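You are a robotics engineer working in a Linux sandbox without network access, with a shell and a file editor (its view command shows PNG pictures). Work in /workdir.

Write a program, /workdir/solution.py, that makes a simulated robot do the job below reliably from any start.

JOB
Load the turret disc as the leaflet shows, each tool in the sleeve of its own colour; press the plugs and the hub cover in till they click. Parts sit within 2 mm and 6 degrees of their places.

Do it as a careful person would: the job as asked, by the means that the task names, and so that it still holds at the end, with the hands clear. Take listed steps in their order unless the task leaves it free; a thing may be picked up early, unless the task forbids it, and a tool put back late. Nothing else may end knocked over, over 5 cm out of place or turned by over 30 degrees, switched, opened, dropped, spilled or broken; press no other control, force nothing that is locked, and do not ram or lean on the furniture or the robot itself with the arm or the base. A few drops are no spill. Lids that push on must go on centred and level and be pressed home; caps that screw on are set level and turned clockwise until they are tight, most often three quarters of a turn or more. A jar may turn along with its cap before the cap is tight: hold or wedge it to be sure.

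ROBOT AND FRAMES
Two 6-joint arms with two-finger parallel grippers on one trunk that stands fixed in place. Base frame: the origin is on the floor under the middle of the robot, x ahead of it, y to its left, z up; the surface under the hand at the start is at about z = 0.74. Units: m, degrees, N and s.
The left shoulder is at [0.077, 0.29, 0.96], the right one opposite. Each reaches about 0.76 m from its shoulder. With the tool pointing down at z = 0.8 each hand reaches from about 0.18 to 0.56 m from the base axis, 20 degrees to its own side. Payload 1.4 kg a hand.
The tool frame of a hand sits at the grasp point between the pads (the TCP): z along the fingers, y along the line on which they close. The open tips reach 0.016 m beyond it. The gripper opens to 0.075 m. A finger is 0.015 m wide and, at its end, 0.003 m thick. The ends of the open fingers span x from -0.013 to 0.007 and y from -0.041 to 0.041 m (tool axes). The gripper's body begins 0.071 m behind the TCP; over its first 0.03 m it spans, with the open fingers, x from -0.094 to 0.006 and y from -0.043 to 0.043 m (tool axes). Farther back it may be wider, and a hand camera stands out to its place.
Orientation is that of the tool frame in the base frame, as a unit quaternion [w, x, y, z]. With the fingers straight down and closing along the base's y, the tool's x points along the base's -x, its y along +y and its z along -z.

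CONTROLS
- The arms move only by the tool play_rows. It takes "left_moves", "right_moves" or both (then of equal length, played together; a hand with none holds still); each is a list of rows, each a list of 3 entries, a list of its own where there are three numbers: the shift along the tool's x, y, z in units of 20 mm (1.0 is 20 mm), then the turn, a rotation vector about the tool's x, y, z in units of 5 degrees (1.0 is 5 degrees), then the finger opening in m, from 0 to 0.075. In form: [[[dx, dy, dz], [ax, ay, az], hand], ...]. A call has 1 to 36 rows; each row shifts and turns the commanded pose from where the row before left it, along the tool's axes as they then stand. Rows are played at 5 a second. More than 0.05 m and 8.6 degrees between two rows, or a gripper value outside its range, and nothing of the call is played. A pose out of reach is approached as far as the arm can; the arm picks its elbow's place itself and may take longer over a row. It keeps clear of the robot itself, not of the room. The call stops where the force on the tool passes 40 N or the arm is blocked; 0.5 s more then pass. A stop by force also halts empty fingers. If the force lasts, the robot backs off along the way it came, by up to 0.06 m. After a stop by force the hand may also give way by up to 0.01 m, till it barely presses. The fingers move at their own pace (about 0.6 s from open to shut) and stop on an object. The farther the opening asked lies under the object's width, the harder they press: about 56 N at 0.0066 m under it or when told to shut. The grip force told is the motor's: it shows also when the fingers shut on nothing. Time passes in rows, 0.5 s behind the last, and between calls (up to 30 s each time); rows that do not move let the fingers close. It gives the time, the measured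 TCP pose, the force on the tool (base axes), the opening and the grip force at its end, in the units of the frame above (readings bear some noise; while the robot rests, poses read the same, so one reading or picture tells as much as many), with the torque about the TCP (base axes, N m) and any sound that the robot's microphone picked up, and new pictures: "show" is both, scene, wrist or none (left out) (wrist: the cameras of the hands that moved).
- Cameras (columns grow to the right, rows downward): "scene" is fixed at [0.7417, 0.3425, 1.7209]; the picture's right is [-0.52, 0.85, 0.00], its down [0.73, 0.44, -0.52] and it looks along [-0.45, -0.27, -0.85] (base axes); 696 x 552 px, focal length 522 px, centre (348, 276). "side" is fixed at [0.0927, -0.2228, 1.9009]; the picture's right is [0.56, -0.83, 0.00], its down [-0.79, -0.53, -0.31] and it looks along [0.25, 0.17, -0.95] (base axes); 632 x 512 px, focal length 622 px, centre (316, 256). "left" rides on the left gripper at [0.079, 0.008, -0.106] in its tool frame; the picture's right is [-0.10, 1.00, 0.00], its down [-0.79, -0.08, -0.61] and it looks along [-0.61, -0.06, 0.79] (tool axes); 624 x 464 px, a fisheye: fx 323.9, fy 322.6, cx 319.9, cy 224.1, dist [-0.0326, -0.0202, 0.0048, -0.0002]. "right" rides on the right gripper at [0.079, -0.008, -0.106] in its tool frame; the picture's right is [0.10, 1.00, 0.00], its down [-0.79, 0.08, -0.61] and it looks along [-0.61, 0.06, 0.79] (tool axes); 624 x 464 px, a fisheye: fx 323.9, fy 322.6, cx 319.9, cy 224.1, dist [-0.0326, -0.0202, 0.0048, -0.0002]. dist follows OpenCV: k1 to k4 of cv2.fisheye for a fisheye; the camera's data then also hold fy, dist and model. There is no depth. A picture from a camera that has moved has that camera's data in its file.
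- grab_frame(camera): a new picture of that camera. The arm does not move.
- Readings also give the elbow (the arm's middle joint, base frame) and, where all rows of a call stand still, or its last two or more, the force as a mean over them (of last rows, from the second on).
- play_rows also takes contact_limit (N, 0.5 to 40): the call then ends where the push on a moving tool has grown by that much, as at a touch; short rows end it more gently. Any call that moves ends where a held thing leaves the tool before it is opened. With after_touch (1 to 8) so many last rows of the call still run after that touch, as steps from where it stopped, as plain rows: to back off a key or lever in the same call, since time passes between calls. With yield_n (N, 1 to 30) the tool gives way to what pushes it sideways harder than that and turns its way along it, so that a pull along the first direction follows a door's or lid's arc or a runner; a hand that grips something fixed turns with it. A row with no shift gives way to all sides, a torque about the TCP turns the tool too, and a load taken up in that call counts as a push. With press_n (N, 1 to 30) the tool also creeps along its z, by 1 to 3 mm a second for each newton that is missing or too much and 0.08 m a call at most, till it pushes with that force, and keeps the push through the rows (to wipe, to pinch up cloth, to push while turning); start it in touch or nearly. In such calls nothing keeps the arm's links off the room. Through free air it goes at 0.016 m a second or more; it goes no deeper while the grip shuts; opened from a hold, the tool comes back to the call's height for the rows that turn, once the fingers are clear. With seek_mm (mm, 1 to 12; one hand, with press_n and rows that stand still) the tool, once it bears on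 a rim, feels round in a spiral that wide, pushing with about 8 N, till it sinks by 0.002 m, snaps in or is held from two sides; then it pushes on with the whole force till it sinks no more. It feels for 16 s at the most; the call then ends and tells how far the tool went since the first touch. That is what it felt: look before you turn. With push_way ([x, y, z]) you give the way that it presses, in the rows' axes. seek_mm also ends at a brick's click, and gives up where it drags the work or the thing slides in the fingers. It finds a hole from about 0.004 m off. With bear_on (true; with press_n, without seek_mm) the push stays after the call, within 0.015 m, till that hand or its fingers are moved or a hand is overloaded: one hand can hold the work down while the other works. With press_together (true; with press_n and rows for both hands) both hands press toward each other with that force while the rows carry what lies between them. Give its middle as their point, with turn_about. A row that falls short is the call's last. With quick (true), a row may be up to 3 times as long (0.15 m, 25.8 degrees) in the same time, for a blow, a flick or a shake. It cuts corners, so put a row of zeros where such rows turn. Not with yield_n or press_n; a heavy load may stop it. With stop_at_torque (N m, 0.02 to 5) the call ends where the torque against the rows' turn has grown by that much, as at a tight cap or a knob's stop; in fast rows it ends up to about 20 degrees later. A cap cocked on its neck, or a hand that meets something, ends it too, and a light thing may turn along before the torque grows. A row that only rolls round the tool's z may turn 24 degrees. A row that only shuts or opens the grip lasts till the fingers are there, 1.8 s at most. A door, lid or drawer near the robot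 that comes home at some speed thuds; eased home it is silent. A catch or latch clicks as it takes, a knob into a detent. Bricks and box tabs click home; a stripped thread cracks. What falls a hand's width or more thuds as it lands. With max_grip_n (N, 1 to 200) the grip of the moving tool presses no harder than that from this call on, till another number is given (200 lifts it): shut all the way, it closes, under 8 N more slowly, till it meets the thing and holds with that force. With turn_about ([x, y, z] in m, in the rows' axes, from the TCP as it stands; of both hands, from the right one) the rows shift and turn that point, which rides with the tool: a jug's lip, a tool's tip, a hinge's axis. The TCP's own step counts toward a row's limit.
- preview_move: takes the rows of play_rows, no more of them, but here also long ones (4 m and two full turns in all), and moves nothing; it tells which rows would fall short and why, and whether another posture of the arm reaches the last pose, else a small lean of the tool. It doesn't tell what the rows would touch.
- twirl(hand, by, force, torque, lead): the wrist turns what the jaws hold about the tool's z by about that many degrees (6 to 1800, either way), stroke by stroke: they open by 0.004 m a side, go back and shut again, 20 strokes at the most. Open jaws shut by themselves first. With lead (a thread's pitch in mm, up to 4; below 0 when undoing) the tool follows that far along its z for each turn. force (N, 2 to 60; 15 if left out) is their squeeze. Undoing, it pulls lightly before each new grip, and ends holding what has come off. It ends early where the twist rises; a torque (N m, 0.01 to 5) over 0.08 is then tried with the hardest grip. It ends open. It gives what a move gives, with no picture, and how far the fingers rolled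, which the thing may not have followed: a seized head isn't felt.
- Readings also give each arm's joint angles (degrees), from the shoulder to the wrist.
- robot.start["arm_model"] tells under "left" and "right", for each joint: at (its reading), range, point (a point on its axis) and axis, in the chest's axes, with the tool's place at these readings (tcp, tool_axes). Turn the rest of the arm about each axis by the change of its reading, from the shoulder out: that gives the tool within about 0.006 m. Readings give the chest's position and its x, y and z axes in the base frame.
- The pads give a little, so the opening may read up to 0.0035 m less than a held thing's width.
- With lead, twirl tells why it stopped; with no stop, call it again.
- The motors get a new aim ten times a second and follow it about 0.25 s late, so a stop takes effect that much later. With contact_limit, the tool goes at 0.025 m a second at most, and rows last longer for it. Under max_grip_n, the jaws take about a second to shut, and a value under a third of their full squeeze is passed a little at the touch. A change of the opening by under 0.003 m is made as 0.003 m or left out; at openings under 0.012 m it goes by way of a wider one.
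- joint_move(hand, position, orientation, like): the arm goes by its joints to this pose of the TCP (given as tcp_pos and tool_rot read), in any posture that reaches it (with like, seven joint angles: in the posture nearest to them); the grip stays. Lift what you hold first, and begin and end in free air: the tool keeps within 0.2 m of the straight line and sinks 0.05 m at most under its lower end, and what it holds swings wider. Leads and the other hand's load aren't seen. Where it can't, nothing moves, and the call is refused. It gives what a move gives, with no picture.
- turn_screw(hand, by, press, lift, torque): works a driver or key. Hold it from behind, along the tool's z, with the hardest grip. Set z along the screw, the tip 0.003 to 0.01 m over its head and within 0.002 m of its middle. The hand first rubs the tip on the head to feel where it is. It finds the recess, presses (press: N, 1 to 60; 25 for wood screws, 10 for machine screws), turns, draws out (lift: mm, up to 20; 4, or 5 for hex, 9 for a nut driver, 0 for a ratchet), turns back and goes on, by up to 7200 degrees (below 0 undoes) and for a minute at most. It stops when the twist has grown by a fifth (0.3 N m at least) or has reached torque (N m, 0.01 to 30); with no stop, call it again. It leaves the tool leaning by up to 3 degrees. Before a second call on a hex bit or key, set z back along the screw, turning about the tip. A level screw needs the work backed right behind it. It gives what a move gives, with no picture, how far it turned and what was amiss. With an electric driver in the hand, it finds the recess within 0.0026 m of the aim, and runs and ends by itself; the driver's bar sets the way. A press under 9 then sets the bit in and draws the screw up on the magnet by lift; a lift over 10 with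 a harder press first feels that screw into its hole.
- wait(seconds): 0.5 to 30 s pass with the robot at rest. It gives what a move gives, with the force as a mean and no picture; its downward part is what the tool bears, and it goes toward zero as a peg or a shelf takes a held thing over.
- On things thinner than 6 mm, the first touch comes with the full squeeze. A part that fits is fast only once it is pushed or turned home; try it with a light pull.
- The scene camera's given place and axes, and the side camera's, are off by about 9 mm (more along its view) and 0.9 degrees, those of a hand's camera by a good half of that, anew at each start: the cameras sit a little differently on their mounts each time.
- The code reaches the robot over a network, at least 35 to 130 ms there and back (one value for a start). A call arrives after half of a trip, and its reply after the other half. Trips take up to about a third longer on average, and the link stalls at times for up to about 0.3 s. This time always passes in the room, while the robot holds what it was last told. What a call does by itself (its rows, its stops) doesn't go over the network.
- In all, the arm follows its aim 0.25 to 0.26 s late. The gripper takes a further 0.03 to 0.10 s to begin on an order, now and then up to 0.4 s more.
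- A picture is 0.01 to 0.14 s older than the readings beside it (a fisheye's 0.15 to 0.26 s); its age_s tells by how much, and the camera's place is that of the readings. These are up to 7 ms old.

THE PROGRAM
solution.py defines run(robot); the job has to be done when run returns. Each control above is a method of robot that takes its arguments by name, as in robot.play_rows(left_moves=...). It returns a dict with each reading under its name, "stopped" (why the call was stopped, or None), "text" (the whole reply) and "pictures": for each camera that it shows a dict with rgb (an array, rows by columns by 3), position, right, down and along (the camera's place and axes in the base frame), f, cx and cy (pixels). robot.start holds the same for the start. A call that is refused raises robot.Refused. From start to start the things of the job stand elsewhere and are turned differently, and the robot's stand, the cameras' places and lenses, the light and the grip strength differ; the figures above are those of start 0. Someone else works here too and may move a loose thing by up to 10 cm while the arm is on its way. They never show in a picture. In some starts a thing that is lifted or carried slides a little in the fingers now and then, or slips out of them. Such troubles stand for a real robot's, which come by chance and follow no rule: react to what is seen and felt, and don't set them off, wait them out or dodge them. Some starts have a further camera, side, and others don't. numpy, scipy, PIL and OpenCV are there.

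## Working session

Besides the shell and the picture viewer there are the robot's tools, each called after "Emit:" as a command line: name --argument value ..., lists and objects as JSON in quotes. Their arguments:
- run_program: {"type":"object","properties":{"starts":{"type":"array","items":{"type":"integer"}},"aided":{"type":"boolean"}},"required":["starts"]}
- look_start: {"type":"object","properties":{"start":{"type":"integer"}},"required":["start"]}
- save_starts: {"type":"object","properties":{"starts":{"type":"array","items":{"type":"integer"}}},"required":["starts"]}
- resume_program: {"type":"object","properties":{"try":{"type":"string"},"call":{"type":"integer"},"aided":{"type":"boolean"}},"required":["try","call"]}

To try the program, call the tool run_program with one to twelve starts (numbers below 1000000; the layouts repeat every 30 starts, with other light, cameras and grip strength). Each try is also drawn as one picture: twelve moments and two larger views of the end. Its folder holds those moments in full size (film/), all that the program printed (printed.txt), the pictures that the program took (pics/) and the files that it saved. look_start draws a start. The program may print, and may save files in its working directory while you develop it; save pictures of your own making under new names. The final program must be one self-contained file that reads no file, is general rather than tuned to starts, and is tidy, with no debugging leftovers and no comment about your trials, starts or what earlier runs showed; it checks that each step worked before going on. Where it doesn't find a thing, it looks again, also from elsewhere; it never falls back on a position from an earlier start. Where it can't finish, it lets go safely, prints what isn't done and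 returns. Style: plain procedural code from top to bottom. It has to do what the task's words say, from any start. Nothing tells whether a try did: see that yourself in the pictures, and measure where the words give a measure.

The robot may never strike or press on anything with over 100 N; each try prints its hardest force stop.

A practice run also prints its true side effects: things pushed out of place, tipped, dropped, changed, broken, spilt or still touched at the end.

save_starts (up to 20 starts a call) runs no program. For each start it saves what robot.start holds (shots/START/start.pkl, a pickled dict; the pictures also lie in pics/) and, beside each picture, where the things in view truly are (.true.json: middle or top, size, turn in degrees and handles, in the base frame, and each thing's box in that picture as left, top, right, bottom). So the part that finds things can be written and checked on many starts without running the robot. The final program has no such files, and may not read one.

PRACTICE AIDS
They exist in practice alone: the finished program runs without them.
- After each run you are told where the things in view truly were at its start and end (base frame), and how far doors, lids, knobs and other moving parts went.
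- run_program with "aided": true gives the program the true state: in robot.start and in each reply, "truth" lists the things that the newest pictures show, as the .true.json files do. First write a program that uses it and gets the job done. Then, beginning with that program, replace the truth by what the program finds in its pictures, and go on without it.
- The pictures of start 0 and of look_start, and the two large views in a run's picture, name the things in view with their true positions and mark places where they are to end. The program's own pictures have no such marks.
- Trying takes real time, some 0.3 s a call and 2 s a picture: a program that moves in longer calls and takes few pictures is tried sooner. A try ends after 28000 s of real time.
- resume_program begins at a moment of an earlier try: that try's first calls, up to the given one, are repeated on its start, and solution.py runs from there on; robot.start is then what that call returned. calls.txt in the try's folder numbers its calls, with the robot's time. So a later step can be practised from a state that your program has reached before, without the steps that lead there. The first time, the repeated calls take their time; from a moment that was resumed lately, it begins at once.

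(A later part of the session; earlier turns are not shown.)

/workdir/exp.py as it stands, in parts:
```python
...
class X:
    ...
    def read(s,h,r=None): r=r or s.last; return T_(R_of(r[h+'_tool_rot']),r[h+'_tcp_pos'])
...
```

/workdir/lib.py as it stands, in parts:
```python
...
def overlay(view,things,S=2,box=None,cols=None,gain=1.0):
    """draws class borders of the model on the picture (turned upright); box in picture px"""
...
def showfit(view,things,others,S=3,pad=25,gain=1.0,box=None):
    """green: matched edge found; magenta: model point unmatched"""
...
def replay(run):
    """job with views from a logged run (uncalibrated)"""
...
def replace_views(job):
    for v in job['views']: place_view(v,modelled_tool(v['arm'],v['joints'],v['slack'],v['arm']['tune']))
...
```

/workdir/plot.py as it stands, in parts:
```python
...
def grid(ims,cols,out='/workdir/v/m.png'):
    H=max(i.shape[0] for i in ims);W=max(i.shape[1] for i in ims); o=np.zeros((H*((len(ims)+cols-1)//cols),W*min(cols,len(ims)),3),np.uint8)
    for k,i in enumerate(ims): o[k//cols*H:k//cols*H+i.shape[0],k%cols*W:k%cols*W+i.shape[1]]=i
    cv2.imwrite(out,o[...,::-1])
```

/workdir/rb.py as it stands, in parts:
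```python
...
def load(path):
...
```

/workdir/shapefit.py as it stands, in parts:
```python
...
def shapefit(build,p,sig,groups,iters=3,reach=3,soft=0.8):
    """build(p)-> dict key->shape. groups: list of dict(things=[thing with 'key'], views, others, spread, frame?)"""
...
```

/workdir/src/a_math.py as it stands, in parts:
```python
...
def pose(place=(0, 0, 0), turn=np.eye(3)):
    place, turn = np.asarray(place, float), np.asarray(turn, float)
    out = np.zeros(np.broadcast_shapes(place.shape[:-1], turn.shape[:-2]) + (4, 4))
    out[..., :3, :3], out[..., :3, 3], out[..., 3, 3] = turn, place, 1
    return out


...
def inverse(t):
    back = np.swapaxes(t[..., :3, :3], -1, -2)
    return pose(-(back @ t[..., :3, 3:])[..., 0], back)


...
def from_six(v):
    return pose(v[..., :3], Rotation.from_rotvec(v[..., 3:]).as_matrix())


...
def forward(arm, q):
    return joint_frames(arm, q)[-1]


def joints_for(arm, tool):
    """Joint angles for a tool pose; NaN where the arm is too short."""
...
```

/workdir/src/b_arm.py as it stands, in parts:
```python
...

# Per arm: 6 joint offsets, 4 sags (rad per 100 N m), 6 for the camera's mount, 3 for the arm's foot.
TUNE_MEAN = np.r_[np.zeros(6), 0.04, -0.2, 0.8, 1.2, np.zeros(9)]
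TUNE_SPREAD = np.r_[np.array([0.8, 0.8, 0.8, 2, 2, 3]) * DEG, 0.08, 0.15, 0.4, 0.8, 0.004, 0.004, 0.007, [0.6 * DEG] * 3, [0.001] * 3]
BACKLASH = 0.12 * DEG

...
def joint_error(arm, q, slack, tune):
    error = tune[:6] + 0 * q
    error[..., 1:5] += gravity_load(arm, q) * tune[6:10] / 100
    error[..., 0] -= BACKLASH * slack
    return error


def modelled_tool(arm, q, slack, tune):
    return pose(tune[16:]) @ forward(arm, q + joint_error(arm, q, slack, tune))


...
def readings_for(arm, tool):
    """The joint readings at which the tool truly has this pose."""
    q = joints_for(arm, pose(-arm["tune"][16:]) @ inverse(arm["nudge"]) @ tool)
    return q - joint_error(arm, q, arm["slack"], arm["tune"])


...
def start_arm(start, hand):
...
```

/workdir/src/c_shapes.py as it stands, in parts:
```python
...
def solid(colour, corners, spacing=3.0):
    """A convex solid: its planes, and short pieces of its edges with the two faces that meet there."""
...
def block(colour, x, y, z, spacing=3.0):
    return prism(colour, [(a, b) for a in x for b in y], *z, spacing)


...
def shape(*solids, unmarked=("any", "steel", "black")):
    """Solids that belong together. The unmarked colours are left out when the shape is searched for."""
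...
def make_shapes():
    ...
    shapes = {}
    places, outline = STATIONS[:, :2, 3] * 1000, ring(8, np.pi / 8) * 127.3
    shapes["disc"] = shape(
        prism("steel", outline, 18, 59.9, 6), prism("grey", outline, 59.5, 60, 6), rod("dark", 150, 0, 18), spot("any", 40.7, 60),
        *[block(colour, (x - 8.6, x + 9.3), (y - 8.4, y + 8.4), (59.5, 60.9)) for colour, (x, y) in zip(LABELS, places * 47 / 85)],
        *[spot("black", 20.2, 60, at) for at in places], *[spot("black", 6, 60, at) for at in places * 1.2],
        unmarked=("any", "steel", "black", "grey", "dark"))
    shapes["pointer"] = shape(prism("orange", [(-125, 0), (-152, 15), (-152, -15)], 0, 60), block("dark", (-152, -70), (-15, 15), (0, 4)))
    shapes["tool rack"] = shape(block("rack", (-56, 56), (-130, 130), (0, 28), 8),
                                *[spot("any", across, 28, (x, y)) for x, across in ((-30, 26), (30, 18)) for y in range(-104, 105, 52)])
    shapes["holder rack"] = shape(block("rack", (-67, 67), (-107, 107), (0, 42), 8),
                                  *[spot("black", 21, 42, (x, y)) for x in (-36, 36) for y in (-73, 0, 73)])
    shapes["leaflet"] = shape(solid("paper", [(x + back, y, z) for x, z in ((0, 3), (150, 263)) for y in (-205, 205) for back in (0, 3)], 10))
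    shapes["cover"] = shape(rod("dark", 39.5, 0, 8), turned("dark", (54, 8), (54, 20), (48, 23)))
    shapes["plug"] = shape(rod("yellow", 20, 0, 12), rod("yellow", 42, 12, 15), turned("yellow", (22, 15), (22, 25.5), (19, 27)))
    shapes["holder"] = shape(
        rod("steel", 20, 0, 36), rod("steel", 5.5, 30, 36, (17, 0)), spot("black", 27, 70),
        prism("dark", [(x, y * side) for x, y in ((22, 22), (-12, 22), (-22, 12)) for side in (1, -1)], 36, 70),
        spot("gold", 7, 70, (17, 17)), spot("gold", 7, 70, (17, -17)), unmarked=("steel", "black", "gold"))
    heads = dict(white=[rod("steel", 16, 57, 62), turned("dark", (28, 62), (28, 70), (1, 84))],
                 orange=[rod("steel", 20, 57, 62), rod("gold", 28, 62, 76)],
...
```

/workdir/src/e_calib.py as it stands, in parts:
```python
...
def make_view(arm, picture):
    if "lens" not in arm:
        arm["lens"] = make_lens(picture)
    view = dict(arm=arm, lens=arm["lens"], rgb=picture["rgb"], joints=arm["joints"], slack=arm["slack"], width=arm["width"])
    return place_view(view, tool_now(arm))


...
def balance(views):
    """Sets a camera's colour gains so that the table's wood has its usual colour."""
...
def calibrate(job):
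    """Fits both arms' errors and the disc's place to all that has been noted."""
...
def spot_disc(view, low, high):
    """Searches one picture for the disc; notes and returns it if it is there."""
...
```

```bash
cd /workdir && cat t1.py t7.py t8.py exp.py rb.py sh.py; cat solution.py
```

```text
from lib import *
for s in (0,2,7,8,14,17):
    job=replay('015_start%d'%s); t=time.time(); out=[]
    for v in job['views']:
        d=spot_disc(v,(0.2,-0.35),(0.66,0.3))
        if d: job['disc']=d; out.append(v['i'])
    t1=time.time(); calibrate(job); E=list(fix_errors(job)); e=np.array([x[1] for x in E])
    print(s,out,'%.1f %.1f s'%(t1-t,time.time()-t1),job['disc']['pose'][:2,3],heading(job['disc']['pose'])/DEG,'rms',np.sqrt((e**2).mean(0)),np.round([x[2] for x in E],1))
from shapefit import *
G=[]
for run,st in [('007_start1',9),('007_start3',9),('006_start0',9)]+[('015_start%d'%s,1) for s in (0,2,7,8,14,17)]:
    job=replay(run)
    for v in job['views'][::st]:
        d=spot_disc(v,(0.2,-0.35),(0.66,0.3))
        if d: G.append(dict(things=[dict(d,key='d')],views=[v],others=ROOM[1:]+[dict(ROOM[0],pose=d['pose'])][:0]+ROOM[:1],spread=[0.02]*3+[4*DEG]*3))
print(len(G))
def build(p):
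    places,outline=STATIONS[:,:2,3]*1000,ring(8,np.pi/8)
    return dict(d=shape(prism('steel',outline*p['R2'],p['low'],59,6),prism('grey',outline*p['R'],59.5,60,6),rod('dark',150,0,p['low']),spot('any',p['hub'],60),
      *[block(c,(x+p['x0'],x+p['x1']),(y-p['hy'],y+p['hy']),(59.5,60+p['lz'])) for c,(x,y) in zip(LABELS,places*p['ring']/85)],
      *[spot('black',p['bore'],60,at) for at in places],*[spot('black',p['pin'],60,at*p['pr']/85) for at in places]))
TRUST[COLOURS.index('black')]=1
p=shapefit(build,dict(R=127.2,R2=127.2,low=17,hub=42,x0=-8.4,x1=9.6,hy=8.6,lz=0.6,ring=47.3,bore=20.6,pin=7,pr=102),dict(),G,3)
from shapefit import *
G=[]; ims=[]
for s in (0,2,7,8,14,17):
    job=replay('015_start%d'%s); V=job['views']
    for v in V:
        d=spot_disc(v,(0.2,-0.35),(0.66,0.3)); v['fix']=d and inverse(d['pose'])@v['camera']
        if d: job['disc']=d
    calibrate(job); replace_views(job); disc=job['disc']; W=ROOM+[disc,make_thing('pointer',disc['pose'])]
    t=time.time(); chart=make_chart(V,W,(0.15,-0.75),(0.85,0.75),0.006)
    for name,turns in (('tool rack',np.arange(-90,90,5)),('holder rack',np.arange(-90,90,5)),('leaflet',np.arange(-30,31,4))):
        c=[make_thing(name,p) for p in sweep(chart,SHAPES[name],pose([0,0,TABLE]),turns*DEG,3)]
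        for x in c: x['res']=fit([x],V,W,[0.02,0.02,1e-4,1e-4,1e-4,0.1],12,blur=1.5); x['score']=agreement(x,V,W)
        b=max(c,key=lambda x:x['score'][0]+x['res']['share']); W.append(b)
        print(s,name,b['pose'][:2,3],'%.1f'%(heading(b['pose'])/DEG),['%.2f/%.2f'%(x['score'][0],x['res']['share']) for x in c],'%.1f'%(time.time()-t))
        for v in V:
            g=dict(things=[dict(b,key=name)],views=[v],others=W[:4],spread=[0.005]*3+[2*DEG]*3,reach=6,s=s)
            if fit([dict(b)],[v],W[:4],g['spread'])['amount']>40: G.append(g)
    for v in V: v['W']=W
    ims+=[label(overlay(v,W+v['hand'],1),s) for v in V if v['i']==17]
grid(ims,3)
def build(p):
    return {'tool rack':shape(block('rack',(-p['tx'],p['tx']),(-p['ty'],p['ty']),(0,p['th']),8)),
     'holder rack':shape(block('rack',(-p['hx'],p['hx']),(-p['hy'],p['hy']),(0,p['hh']),8),*[spot('black',p['hd'],p['hh'],(x*p['px'],y*p['py'])) for x in (-1,1) for y in (-1,0,1)]),
     'leaflet':shape(solid('paper',[(x+back,y,z) for x,z in ((0,3),(p['lx'],p['lz'])) for y in (-p['ly'],p['ly']) for back in (0,3)],10))}
p=shapefit(build,dict(tx=56,ty=130,th=28,hx=67,hy=107,hh=42,hd=21,px=36,py=73,lx=150,lz=263,ly=205),dict(ty=0.3,py=0.3),G,4,reach=5)
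for name in ('tool rack','holder rack'):
    o=[]
    for g in G:
        v=g['views'][0]
        if g['things'][0]['key']==name and v['fix'] is not None and g['res']['amount']>70: T=v['fix']@inverse(v['camera'])@g['things'][0]['pose']; o.append([T[2,3]*1000,*(T[:2,2]/DEG)])
    print(name,len(o),'z, normal xy rel. to disc',np.median(o,0),np.std(o,0))
from oldcal import *
class X:
    """experiment driver for start 0 with the stored calibration; world = disc frame shifted to D0"""
    D0=pose([0.381,-0.050,0.803])
    def __init__(s,robot,run='006_start0'):
        sys.stdout=open('out.txt','w',buffering=1)
        s.r=Log(robot); s.st=load('/workdir/runs/'+run)[0][2] if 0 else pickle.load(open('/workdir/shots/0/start.pkl','rb')); s.run=run; s.last=robot.start
        s.arm={h:make_arm(s.st,h) for h in HANDS}; s.w={h:min(0.075,s.last[h+'_width']) for h in HANDS}
        s.aim={h:s.read(h) for h in HANDS}
    def read(s,h,r=None): r=r or s.last; return T_(R_of(r[h+'_tool_rot']),r[h+'_tcp_pos'])
    def true(s,h,r=None): return s.D0@true_tool(s.run,s.st,h,r or s.last)[0]
    def cam(s,h,r=None): t=true_tool(s.run,s.st,h,r or s.last); return s.D0@t[0]@t[1]
    def cmd_for(s,h,T):
        v,M=V[s.run,h]; arm=s.arm[h]; q=joints_for(arm,pose([v[16],v[17],0.798])@spin(2,v[18])@inverse(s.D0)@T)
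        q=q-v[:6]-np.pad(grav(arm,q)*v[6:10]*0.01,(1,1))
        if np.isnan(q).any() or (q<arm['limits'][:,0]).any() or (q>arm['limits'][:,1]).any(): print('LIMIT',q/DEG)
        return forward(arm,q)
    def play(s,h,C,w=None,step=0.03,still=0,tag='',**kw):
        w=s.w[h] if w is None else w; A=s.aim[h]
        rows=rows_to(A[:3,3],A[:3,:3],C[:3,3],C[:3,:3],w,step)+[[[0,0,0],[0,0,0],w]]*still
        s.last=r=s.r.play_rows(**{h+'_moves':rows},**kw); s.w[h]=w; s.aim[h]=C
        if r['stopped'] or 'out of reach' in r['text'] or 'press_n' in kw: s.aim[h]=s.read(h)
        s.say(h,tag); return r
    def go(s,h,T,fine=0,**kw):
        C=s.cmd_for(h,T); show=kw.pop('show',None)
        if show and not fine: kw['show']=show; kw.setdefault('still',2)
        r=s.play(h,C,**kw)
        for k in range(fine):
            r=s.play(h,s.aim[h]@inverse(s.read(h))@C,still=1,**({'show':show} if show and k==fine-1 else {}))
        return r
    def by(s,h,d,**kw): return s.play(h,pose(d)@s.aim[h],**kw)
    def grip(s,h,w,**kw): return s.play(h,s.aim[h],w=w,**kw)
    def say(s,h,tag=''):
        r=s.last; T=s.true(h)
        if tag or short(r).replace('TOUCH','')[35:] or 'click' in r['text']: print(s.r.n,tag,h[0],np.round(T[:3,3]*1000,1),'F',r[h+'_force'],'w',r[h+'_width'],r[h+'_gripper_force'],'t',r['time'],short(r))
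import re
def short(r):
    t=re.sub(r'stops so far: \d+, the hardest at \d+ N( \| )?','',extra(r))
    t=t.replace('the force on the tool changed by as much as was asked; the commanded pose now lies on the row\'s line, as far along as the tool got','TOUCH').replace(' (the readings are from after the stop); the commanded pose is now the measured one','')
    return t[:420]
def TT(p,yaw=0,lean=0): return pose(p)@spin(2,yaw*DEG)@spin(1,-lean*DEG)@DOWN
ST0=pickle.load(open('/workdir/shots/0/start.pkl','rb'))
def cam0(h,r): t=true_tool('006_start0',ST0,h,r); return X.D0@t[0]@t[1]
def tool0(h,r): return X.D0@true_tool('006_start0',ST0,h,r)[0]
def shots(run):
    return [(i,h,r,r['pictures'][h]) for i,(n,kw,r) in enumerate(load('/workdir/runs/'+run)) for h in HANDS if h in r['pictures'] and h+'_tcp_pos' in r]
def drop(c,T,uv,z):
    d=rays(c,np.array(uv,float))@T[:3,:3].T; return T[:3,3]+d*((z-T[2,3])/d[...,2])[...,None]
def tri(obs):
    A=0;b=0
    for c,T,uv in obs:
        d=T[:3,:3]@rays(c,np.array(uv,float)); P=np.eye(3)-np.outer(d,d); A=A+P; b=b+P@T[:3,3]
    return np.linalg.solve(A,b)
def sheet(run,idx=None,cols=4,scale=0.75,crop=None):
    from mont import mont,Image
    S=[(i,h,c) for i,h,r,c in shots(run) if i and (idx is None or i in idx)]
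    mont([Image.fromarray(c['rgb']).rotate(180) for i,h,c in S],'/workdir/v/m.png',cols,scale,crop,labels=[f'{i}{h[0]}' for i,h,c in S])
def side(c,Tc,p,half=0.035,z0=-0.01,z1=0.04,res=0.0001,gain=1.0):
    """picture on the upright plane through p; ticks in mm above p"""
    p=np.array(p,float); v=p-Tc[:3,3]; v[2]=0; v=unit(v); F=pose(p,np.stack([np.cross(-UP,v),-UP,v],1))
    im=np.clip(rectify(c,inverse(Tc)@F,-half,half,-z1,-z0,0,res)*gain,0,255).astype(np.uint8)
    for k in range(int(np.ceil(z0*200))*5,int(z1*1000),5): y=int((z1-k/1000)/res); cv2.line(im,(0,y),(10,y),(0,255,255),1); cv2.putText(im,str(k),(12,y+4),0,0.4,(0,255,255))
    for k in range(-int(half*200)*5,int(half*1000),5): x=int((half+k/1000)/res); cv2.line(im,(x,0),(x,10),(0,255,255),1); cv2.putText(im,str(k),(x-8,22),0,0.35,(0,255,255))
    return im
def GG(p,yaw,lean,g=(0.002,0.011)): return TT(p,yaw,lean)@pose([-g[0],0,-g[1]])
class Y(X):
    def sync(s,h):
        if np.linalg.norm(s.aim[h][:3,3]-s.read(h)[:3,3])>0.008: s.aim[h]=s.read(h)
    def pick(s,h,tag,T,w,lift=0.13):
        go=s.go; go(h,raised(T,lift),w=w); go(h,raised(T,0.06),show='wrist')
        go(h,raised(T,0.008),contact_limit=20); s.creep(h,T,tag='at '+tag,show='wrist')
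        s.grip(h,0.0,show='wrist',tag='shut'); s.G=s.true(h)
        go(h,raised(T,0.06),step=0.01); go(h,raised(T,lift),show='wrist')
    def creep(s,h,T,**kw):
        if kw.get('show'): kw['still']=2
        return s.play(h,s.aim[h]@inverse(s.read(h))@s.cmd_for(h,T),step=0.004,**kw)
    def tryin(s,h,T,up,tag,off=(0,0,0),limit=12,show='none'):
        T=pose(T[:3,3]+[off[0]/1000,off[1]/1000,0])@spin(2,off[2]*DEG)@pose(turn=T[:3,:3])
        s.go(h,raised(T,up+0.025),step=0.015); s.sync(h); s.go(h,raised(T,up+0.012),step=0.004); s.creep(h,raised(T,up+0.006)); s.creep(h,raised(T,up+0.002),show=show)
        e=np.round((s.true(h)[:3,3]-T[:3,3])*1000,1)
        r=s.by(h,[0,0,-up-0.002-0.022],contact_limit=limit,show=show)
        print('   ',tag,off,'hover',e,'end',np.round((s.true(h)[:3,3]-T[:3,3])*1000,1),r[h+'_force'])
    def press(s,h,T,forces=(8,14,20,26,30)):
        for f in forces:
            r=s.play(h,s.aim[h],still=8,press_n=f,push_way=list(s.aim[h][:3,:3].T@[0,0,-1]),tag='press %d'%f)
            if 'click' in r['text'] or r['stopped']: break
        s.by(h,[0,0,max(0,r[h+'_force'][2]-4)/700],step=0.01,tag='relax'); s.aim[h]=s.read(h)
    def leave(s,h,T,w,lift=0.08):
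        s.grip(h,w,tag='open'); s.go(h,raised(T,lift),step=0.015); s.sync(h); s.go(h,raised(T,lift),show='wrist')
class Z(Y):
    def seek(s,h,T,up,tag,off=(0,0,0),force=10,mm=5,rows=2,show='none'):
        T0=T; T=pose(T[:3,3]+[off[0]/1000,off[1]/1000,0])@spin(2,off[2]*DEG)@pose(turn=T[:3,:3])
        s.go(h,raised(T,up+0.025),step=0.015); s.sync(h); s.go(h,raised(T,up+0.012),step=0.004); s.creep(h,raised(T,up+0.006)); s.creep(h,raised(T,up+0.002))
        e=np.round((s.true(h)[:3,3]-T0[:3,3])*1000,1); t=s.last['time']
        r=s.play(h,s.aim[h],still=rows,press_n=force,seek_mm=mm,push_way=list(s.aim[h][:3,:3].T@[0,0,-1]),show=show)
        print('   ',tag,off,'hover',e,'end',np.round((s.true(h)[:3,3]-T0[:3,3])*1000,1),r[h+'_force'],round(r['time']-t,1),'s')
        s.by(h,[0,0,0.02],step=0.006)
    def helix(s,h,T,up,tag,off=(0,0,0),rad=0.002,per=5,n=30,depth=0.009,twist=0,show='none'):
        T0=T; T=pose(T[:3,3]+[off[0]/1000,off[1]/1000,0])@spin(2,off[2]*DEG)@pose(turn=T[:3,:3])
        s.go(h,raised(T,up+0.025),step=0.015); s.sync(h); s.go(h,raised(T,up+0.012),step=0.004); s.creep(h,raised(T,up+0.006)); s.creep(h,raised(T,up+0.003))
        e=np.round((s.true(h)[:3,3]-T0[:3,3])*1000-[0,0,up*1000],1); k=np.arange(1,n+1); A=s.aim[h]
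        amp=rad*np.minimum(1,np.minimum(k,n-k)/2.5); a=k*2*np.pi/per
        P=pose(A[:3,3]+np.stack([amp*np.cos(a),amp*np.sin(a),-k/n*(depth+0.002)],1))@spin(2,twist*DEG*amp/rad*np.sin(a*0.6))@pose(turn=A[:3,:3])
        st=to_six(inverse(np.concatenate([A[None],P[:-1]]))@P)
        s.last=r=s.r.play_rows(**{h+'_moves':[[(v[:3]/0.02).tolist(),(v[3:]/5/DEG).tolist(),s.w[h]] for v in st]},show=show); s.aim[h]=P[-1]
        f=np.round((s.true(h)[:3,3]-T0[:3,3])*1000-[0,0,up*1000],1)
        print('   ',tag,off,'r',rad,'hover',e,'end',f,r[h+'_force'],'IN' if f[2]<-4 else '--')
import numpy as np, os, sys, time, pickle
from scipy.spatial.transform import Rotation as Rot
np.set_printoptions(precision=4,suppress=True,linewidth=200)
def R_of(q): return Rot.from_quat([q[1],q[2],q[3],q[0]]).as_matrix()
DOWN=np.diag([-1.,1.,-1.])
def Rz(d): return Rot.from_euler('z',d,degrees=True).as_matrix()
def Ry(d): return Rot.from_euler('y',d,degrees=True).as_matrix()
def Rx(d): return Rot.from_euler('x',d,degrees=True).as_matrix()
def rows_to(p0,R0,p1,R1,w,step=0.03,ang=7):
    rv=Rot.from_matrix(R0.T@R1).as_rotvec()
    n=int(max(1,np.ceil(np.linalg.norm(p1-p0)/step),np.ceil(np.degrees(np.linalg.norm(rv))/ang)))
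    rows=[];R=R0
    for i in range(n):
        rows.append([list(R.T@(p1-p0)/n/0.02),list(np.degrees(rv)/n/5),w]); R=R@Rot.from_rotvec(rv/n).as_matrix()
    return rows
STD=('time','chest','left_','right_','left joints','right joints')
def extra(r): return ' | '.join(l for l in r['text'].split('\n') if not l.startswith(STD))
class Log:
    def __init__(s,robot):
        s.r=robot; s.start=robot.start; s.Refused=robot.Refused; s.f=open('log.pkl','wb'); s.n=0; s.dump('start',{},robot.start)
    def dump(s,name,kw,r):
        import cv2
        q=dict(r); q['pictures']={c:{**{k:v for k,v in p.items() if k!='rgb'},'png':cv2.imencode('.png',p['rgb'])[1]} for c,p in r.get('pictures',{}).items()}
        pickle.dump((name,kw,q),s.f); s.f.flush()
    def __getattr__(s,name):
        def f(**kw):
            r=getattr(s.r,name)(**kw); s.n+=1; s.dump(name,kw,r); return r
        return f
def load(path):
    import cv2
    out=[]
    with open(path+'/log.pkl','rb') as f:
        while True:
            try: n,kw,r=pickle.load(f)
            except EOFError: break
            for p in r['pictures'].values(): p['rgb']=cv2.imdecode(p.pop('png'),cv2.IMREAD_COLOR)
            out.append((n,kw,r))
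    return out
class Arms:
    def __init__(s,robot):
        s.r=robot; st=robot.start
        s.cmd={h:(np.array(st[h+'_tcp_pos']),R_of(st[h+'_tool_rot'])) for h in('left','right')}
        s.w={h:min(0.075,st[h+'_width']) for h in s.cmd}
    def go(s,h,p,R=None,w=None,show='none',still=2,step=0.03,quiet=False,**kw):
        p=np.array(p,float); R=s.cmd[h][1] if R is None else R; w=s.w[h] if w is None else w
        rows=rows_to(*s.cmd[h],p,R,w,step)
        r=s.r.play_rows(**{h+'_moves':rows+[[[0,0,0],[0,0,0],w]]*still},show=show,**kw)
        s.cmd[h]=(p,R); s.w[h]=w
        if not quiet: s.say(h,r)
        return r
    def say(s,h,r):
        p,R=s.cmd[h]
        print(s.r.n,h,p,'err',np.round((np.array(r[h+'_tcp_pos'])-p)*1000,1),np.round(np.degrees(Rot.from_matrix(R_of(r[h+'_tool_rot'])@R.T).as_rotvec()),2),r[h+'_force'],r[h+'_width'],r[h+'_gripper_force'],r['stopped'],r['time'],extra(r))
from exp import *
sheet(sys.argv[1],None,int(sys.argv[2]) if len(sys.argv)>2 else 5,float(sys.argv[3]) if len(sys.argv)>3 else 0.6)
import sys; sys.path.insert(0,'/workdir')
from exp import *
def run(robot):
    x=Z(robot); go=x.go
    go('left',TT([0.28,0.3,1.0])); go('right',TT([0.28,-0.3,1.0]))
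    OFF=((2.5,0,0),(-2.5,0,0),(0,2.5,0),(0,-2.5,0))
    def tests(h,T,up,tag):
        for rad in (0.002,0.0035):
            for off in OFF: x.helix(h,T,up,tag,off,rad)
    h='left'; x.pick(h,'plug',GG([0.4935,0.060,0.7655],-45,18),0.032)
    T=GG([0.441,0.010,0.803+0.0105],-45,18); go(h,raised(T,0.08)); tests(h,T,0.012,'plug')
    x.helix(h,T,0.012,'plug'); x.press(h,T); x.leave(h,T,0.04)
    g=(-0.003,0.003); x.pick(h,'holder',GG([0.222,0.148,0.798],-64,0,g),0.065)
    T=GG([0.381,0.035,0.803+0.019],0,0,g); go(h,raised(T,0.08)); tests(h,T,0.036,'holder')
    x.helix(h,T,0.036,'holder'); go(h,raised(T,0.01),contact_limit=15)
    for tw in (4,-4,7,-7):
        Tt=pose(T[:3,3])@spin(2,tw*DEG)@pose(turn=T[:3,:3]); go(h,raised(Tt,0.012),step=0.004); go(h,raised(Tt,-0.005),step=0.003,tag='pin %d'%tw)
    go(h,raised(T,0.012),step=0.004); go(h,raised(T,-0.005),step=0.003,tag='pin 0')
    x.leave(h,T,0.058); go(h,TT([0.28,0.3,1.0]))
    h='right'; x.pick(h,'sleeve',GG([0.309,-0.335,0.774],-5,12),0.05)
    T=GG([0.381,0.035,0.803+0.034+0.005],45,12); go(h,raised(T,0.08)); tests(h,T,0.026,'sleeve')
    x.helix(h,T,0.026,'sleeve'); go(h,raised(T,-0.004),contact_limit=12,tag='down'); x.leave(h,T,0.05); go(h,TT([0.28,-0.3,1.0]))
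    x.pick(h,'spot',GG([0.44,-0.458,0.747+0.065],-22,15,g),0.04)
    T=GG([0.381,0.035,0.811+0.065],45,15,g); go(h,raised(T,0.08)); tests(h,T,0.036,'spot')
    x.helix(h,T,0.036,'spot'); go(h,raised(T,-0.02),contact_limit=12,tag='down'); x.leave(h,T,0.04)
```

View /workdir/start0/pics/000_scene.png

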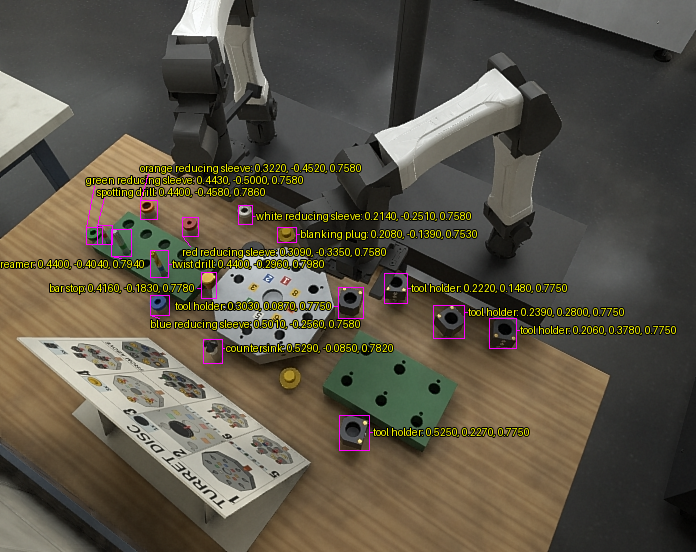

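View /workdir/start0/pics/000_side.png

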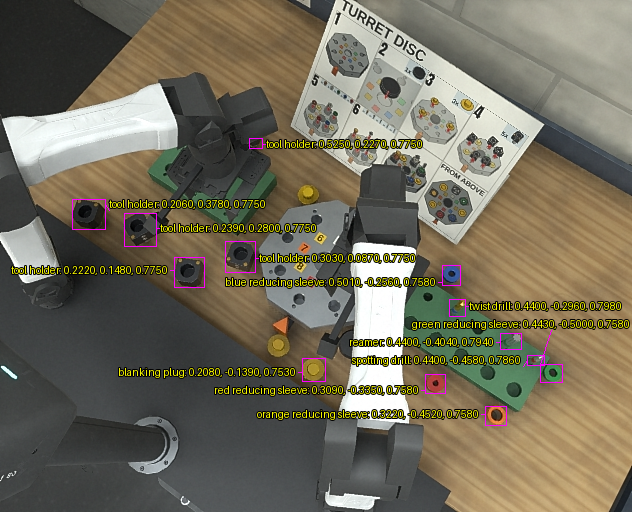

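```bash
cd /workdir && python - <<'E'
import re
p='src/b_arm.py'; s=open(p).read()
s=s.replace('''# Per arm: 6 joint offsets, 4 sags (rad per 100 N m), 6 for the camera's mount, 3 for the arm's foot.
TUNE_MEAN = np.r_[np.zeros(6), 0.04, -0.2, 0.8, 1.2, np.zeros(9)]
TUNE_SPREAD = np.r_[np.array([0.8, 0.8, 0.8, 2, 2, 3]) * DEG, 0.08, 0.15, 0.4, 0.8, 0.004, 0.004, 0.007, [0.6 * DEG] * 3, [0.001] * 3]
''','''# Per arm: 6 joint offsets, 4 sags (rad per 100 N m), 6 for the camera's mount, 6 for the arm's foot.
TUNE_MEAN = np.r_[np.zeros(6), 0.04, -0.2, 0.8, 1.7, np.zeros(10), -0.65 * DEG, 0]
TUNE_SPREAD = np.r_[np.array([0.8, 0.8, 0.8, 2, 2, 3]) * DEG, 0.08, 0.15, 0.4, 0.8,
                    0.004, 0.004, 0.007, [0.6 * DEG] * 3, [0.001] * 3, 0.4 * DEG, 0.4 * DEG, 0.01 * DEG]
''')
s=s.replace('''def modelled_tool(arm, q, slack, tune):
    return pose(tune[16:]) @ forward(arm, q + joint_error(arm, q, slack, tune))
''','''def foot_error(arm, tune):
    return pose(arm["base"]) @ from_six(tune[16:]) @ pose(-arm["base"])


def modelled_tool(arm, q, slack, tune):
    return foot_error(arm, tune) @ forward(arm, q + joint_error(arm, q, slack, tune))
''')
s=s.replace('''    q = joints_for(arm, pose(-arm["tune"][16:]) @ inverse(arm["nudge"]) @ tool)''','''    q = joints_for(arm, inverse(arm["nudge"] @ foot_error(arm, arm["tune"])) @ tool)''')
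open(p,'w').write(s)
p='src/c_shapes.py'; s=open(p).read()
s=s.replace('''block("rack", (-56, 56), (-130, 130), (0, 28), 8)''','''block("rack", (-56, 56), (-131, 131), (0, 28), 8)''').replace("((-30, 26), (30, 18))","((-30, 26), (28, 18))")
s=s.replace('''block("rack", (-67, 67), (-107, 107), (0, 42), 8)''','''block("rack", (-67.7, 67.7), (-107.7, 107.7), (0, 42), 8)''').replace("for y in (-73, 0, 73)","for y in (-74, 0, 74)")
s=s.replace("((0, 3), (150, 263)) for y in (-205, 205)","((0, 3), (151, 263)) for y in (-210, 210)")
open(p,'w').write(s)
E
time python t1.py; python - <<'E'
import sys; sys.path.insert(0,'/workdir')
from lib import *
L=load('/workdir/runs/015_start0')
for n,kw,r in L[:12]:
    print(n,{k:(len(v) if isinstance(v,list) else v) for k,v in kw.items()},r.get('time'),{k:p.get('age_s') for k,p in r['pictures'].items()})
print(L[3][2]['text'])
E
```

```text
0 [0, 0, 4, 5, 6, 7, 8, 9, 14, 15, 16, 17, 18, 19] 4.1 0.7 s [ 0.384 -0.054] -0.17365525549805141 rms [0.432 0.646 0.534 0.147 0.182 0.128] [1.6 1.5 1.4 1.3 0.9 1.8 1.6 2.2 2.1 1.5 2.5 3.4 2.5 4.3]
2 [0, 0, 5, 6, 7, 8, 9, 14, 15, 16, 17, 18, 19] 4.1 0.6 s [ 0.415 -0.054] -0.6240752971703155 rms [0.308 0.623 0.637 0.148 0.148 0.137] [2.  2.1 1.4 1.4 1.  1.9 1.7 2.  1.7 1.8 3.2 1.2 2.7]
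7 [0, 5, 6, 7, 8, 9, 14, 15, 16, 17, 18, 19, 20] 4.0 0.8 s [ 0.429 -0.097] -0.042099974787739684 rms [0.628 0.501 0.472 0.155 0.135 0.195] [2.2 3.3 1.8 3.1 3.3 1.7 2.1 1.8 1.4 1.4 1.4 2.8 1. ]
8 [0, 5, 6, 7, 8, 9, 14, 15, 16, 17, 18, 19] 4.0 0.7 s [0.384 0.043] -1.0655570268678194 rms [0.378 0.615 0.718 0.298 0.105 0.101] [1.1 1.6 1.4 1.2 1.5 1.4 2.7 2.2 2.7 2.5 3.6 2.1]
14 [0, 0, 4, 5, 6, 7, 8, 9, 14, 15, 16, 17, 18, 19] 4.1 0.6 s [0.374 0.043] -1.3364888301415956 rms [0.452 0.354 0.372 0.109 0.118 0.061] [1.9 1.5 1.5 1.3 1.2 1.2 1.9 1.6 1.6 0.9 1.2 2.7 2.3 2.2]
17 [0, 0, 5, 6, 7, 8, 9, 13, 14, 15, 16, 17, 18, 19, 20] 4.0 0.7 s [ 0.423 -0.205] -0.5051509256168276 rms [0.789 0.535 0.562 0.175 0.258 0.221] [1.1 1.1 2.1 1.6 1.6 0.6 2.2 2.1 3.7 1.5 1.6 1.  2.3 3.7 2.8]
start {} 0.0 {'scene': 0.02, 'right': 0.235, 'left': 0.241, 'side': 0.03}
play_rows {'left_moves': 12, 'show': 'none'} 3.0 {}
play_rows {'right_moves': 11, 'show': 'none'} 5.8 {}
play_rows {'left_moves': 6, 'show': 'wrist'} 7.6 {'left': 0.246}
play_rows {'left_moves': 10, 'show': 'wrist'} 10.2 {'left': 0.247}
play_rows {'left_moves': 8, 'show': 'wrist'} 12.4 {'left': 0.25}
play_rows {'left_moves': 8, 'show': 'wrist'} 14.7 {'left': 0.252}
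play_rows {'left_moves': 8, 'show': 'wrist'} 16.9 {'left': 0.232}
play_rows {'left_moves': 8, 'show': 'wrist'} 19.2 {'left': 0.254}
play_rows {'left_moves': 11, 'show': 'wrist'} 22.0 {'left': 0.255}
play_rows {'left_moves': 9, 'show': 'wrist'} 24.4 {'left': 0.233}
play_rows {'left_moves': 9, 'show': 'wrist'} 26.9 {'left': 0.255}
time: 7.6
left_tcp_pos: [0.186, 0.5354, 0.9986]
left_tool_rot: [-0.035, -0.513, 0.857, -0.02]
left_force: [0.3, -1.9, 0.0]
left_moment: [0.0, 0.01, 0.03]
left_width: 0.075
left_gripper_force: 0.0
left_joint angles: [-61.8, 12.8, 0.0, 87.1, 84.7, 90.1, 0.0]
left_elbow: [0.0969, 0.3691, 1.217]
right_tcp_pos: [0.2424, -0.4818, 1.0182]
right_tool_rot: [-0.005, 0.382, 0.924, -0.001]
right_force: [0.2, -0.2, -0.5]
right_moment: [-0.03, -0.01, 0.01]
right_width: 0.075
right_gripper_force: 0.0
right_joint angles: [-44.8, 7.4, 0.0, 88.1, 85.0, 90.3, 0.1]
right_elbow: [0.0981, -0.338, 1.222]
left joints allow a turn about the tool's z of: [120.0, -120.0]
chest position: [0.0, -0.0001, 0.96]
chest axes: [[1.0, 0.0, 0.0], [0.0, 1.0, 0.0], [0.0, 0.0, 1.0]]
real	0m30.401s
user	0m47.037s
sys	0m0.144s
```

```bash
cd /workdir && cat > t9.py <<'E'
from shapefit import *
ims=[]
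for run in ('015_start0','015_start2'):
    job=replay(run); V=job['views']
    for v in V:
        d=spot_disc(v,(0.2,-0.35),(0.66,0.3))
        if d: job['disc']=d
    calibrate(job); replace_views(job)
    for v in V:
        if v['i'] in (8,): 
            ims.append(overlay(v,v['hand'],2,(0,150,624,464),gain=1.8))
    print([a['tune'][10:16]*[1000,1000,1000,57.3,57.3,57.3] for a in job['arms']])
grid(ims,1)
E
python t9.py
```

```text
[array([-3.695,  1.662, -9.697, -0.551, -0.124, -0.047]), array([ 0.829,  0.441, -2.046,  0.203, -0.369, -0.434])]
[array([ 2.244, -0.809, -1.7  , -0.332,  0.017, -0.155]), array([ 2.652,  4.776, -0.188,  0.211,  0.174, -0.156])]
```

View /workdir/v/m.png

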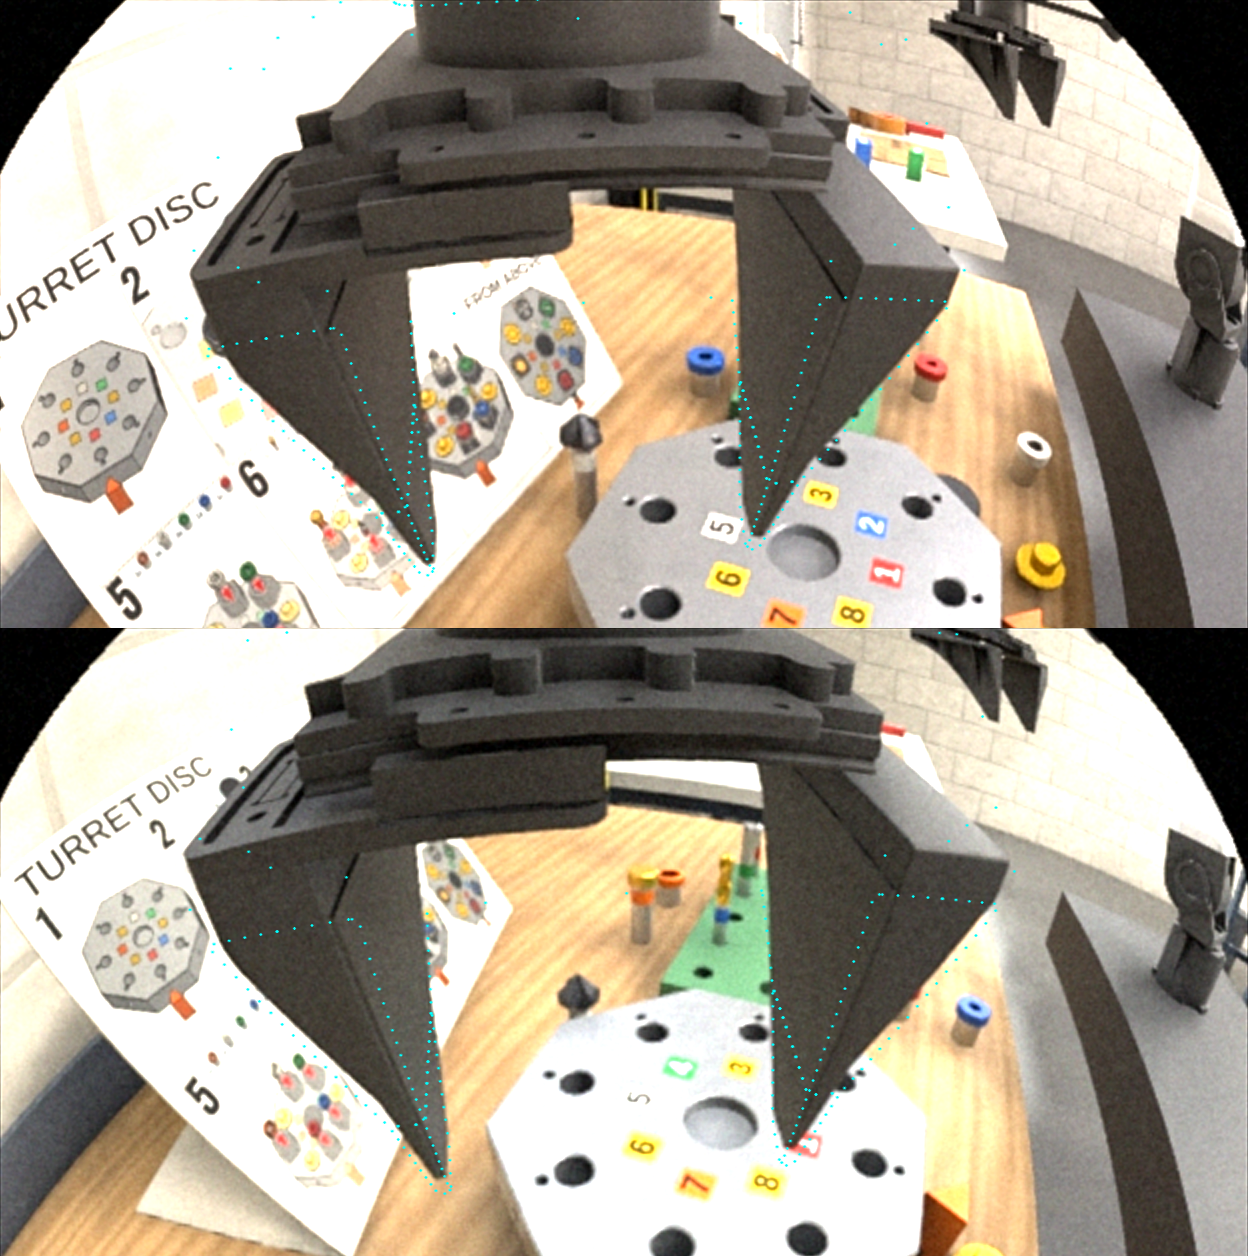

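```bash
cd /workdir && ls shots | wc -l && cat > t10.py <<'E'
from shapefit import *
import glob
G=[]
def build(p):
    out={}
    for side in (1,-1):
        tip=[(7,0,16),(7,p['t0'],16),(p['cx'],p['cy'],p['cz']),(p['cx'],p['t0'],p['cz']),(p['ex'],p['ey'],p['ez'])]
        waist=[(7,0,-10),(7,p['t1'],-10),(-25.5,p['y1'],-10),(-25.5,4,-10)]
        root=[(7,0,-58),(7,p['t2'],-58),(-88,p['y3'],-58),(-88,25,-58)]
        o=np.array([p['dx'],p['dy'],p['dz']])
        out[side]=shape(solid('dark',np.array(tip+waist)*[1,side,1]+o,1.5),solid('dark',np.array(waist+root)*[1,side,1]+o))
    return out
p=dict(t0=3,t1=7.3,t2=25.8,cx=-2.8,cy=0.5,cz=14.5,ex=-7.9,ey=0.7,ez=10.7,y1=1.5,y3=3,dx=0,dy=0,dz=0)
S=build(p)
for s in range(30):
    st=pickle.load(open('shots/%d/start.pkl'%s,'rb'))
    for h in HANDS:
        a=start_arm(st,h); v=make_view(a,st['pictures'][h]); 
        try: balance([v])
        except Exception as e: print(s,h,e)
        F=[dict(f,key=side,shape=S[side]) for f,side in zip(v['hand'],(1,-1))]
        blocks=[dict(name='b',pose=f['pose'],shape=shape(block('dark',(-95,12),(-5*f['key'],32*f['key']),(-80,-54),50))) for f in F]
        v['hand']=v['hand'][2:]+blocks
        G.append(dict(things=F,views=[v],others=[],spread=[0.003,0.003,0.005]+[0.3*DEG]*3,frame=v['camera'],reach=14,s=s,h=h))
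p=shapefit(build,p,dict(cx=0.5,ex=0.5),G,5,soft=0.7)
M=np.array([g['moved'] for g in G])*[1000,1000,1000,57.3,57.3,57.3]
print(M.mean(0),M.std(0),np.round([g['res']['share'] for g in G],2))
tips=np.array([(inverse(g['views'][0]['tool'])@g['things'][0]['pose']@[0,-0.0375,0.01,1])[:3] for g in G])*1000
print(tips.mean(0),tips.std(0))
grid([showfit(g['views'][0],g['things'],[],3,box=(170,160,460,330),gain=1.5) for g in G[:6]],2)
E
time python t10.py
```

```text
30
rms 0.674 share 0.603 t0=3.09 t1=7.26 t2=26.38 cx=-3.43 cy=0.65 cz=13.54 ex=-7.82 ey=0.45 ez=10.13 y1=0.97 y3=6.85 dx=-1.52 dy=0.07 dz=2.42
rms 0.499 share 0.685 
rms 0.384 share 0.723 
rms 0.342 share 0.736 
rms 0.331 share 0.739 t0=3.10(0.09) t1=7.57(0.08) t2=27.35(0.11) cx=-2.99(0.42) cy=0.02(0.19) cz=15.29(0.69) ex=-8.36(0.43) ey=0.03(0.15) ez=11.00(0.87) y1=0.35(0.06) y3=8.39(0.18) dx=-1.23(0.51) dy=0.07(0.40) dz=-0.40(0.58)
[-0.047  0.064 -0.066 -0.001 -0.062 -0.107] [2.391 2.943 6.418 0.13  0.105 0.249] [0.73 0.78 0.78 0.76 0.73 0.74 0.73 0.82 0.78 0.81 0.76 0.81 0.71 0.79 0.8  0.74 0.45 0.72 0.79 0.81 0.76 0.73 0.77 0.79 0.75 0.44 0.42 0.79 0.74 0.76 0.79 0.81 0.76 0.81 0.79 0.76 0.71 0.78 0.76
 0.76 0.7  0.75 0.76 0.81 0.37 0.79 0.76 0.79 0.42 0.78 0.75 0.81 0.71 0.78 0.76 0.77 0.75 0.83 0.7  0.81]
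[-0.01  -0.152  9.907] [4.347 2.546 5.589]
real	0m7.545s
user	0m7.160s
sys	0m0.534s
```

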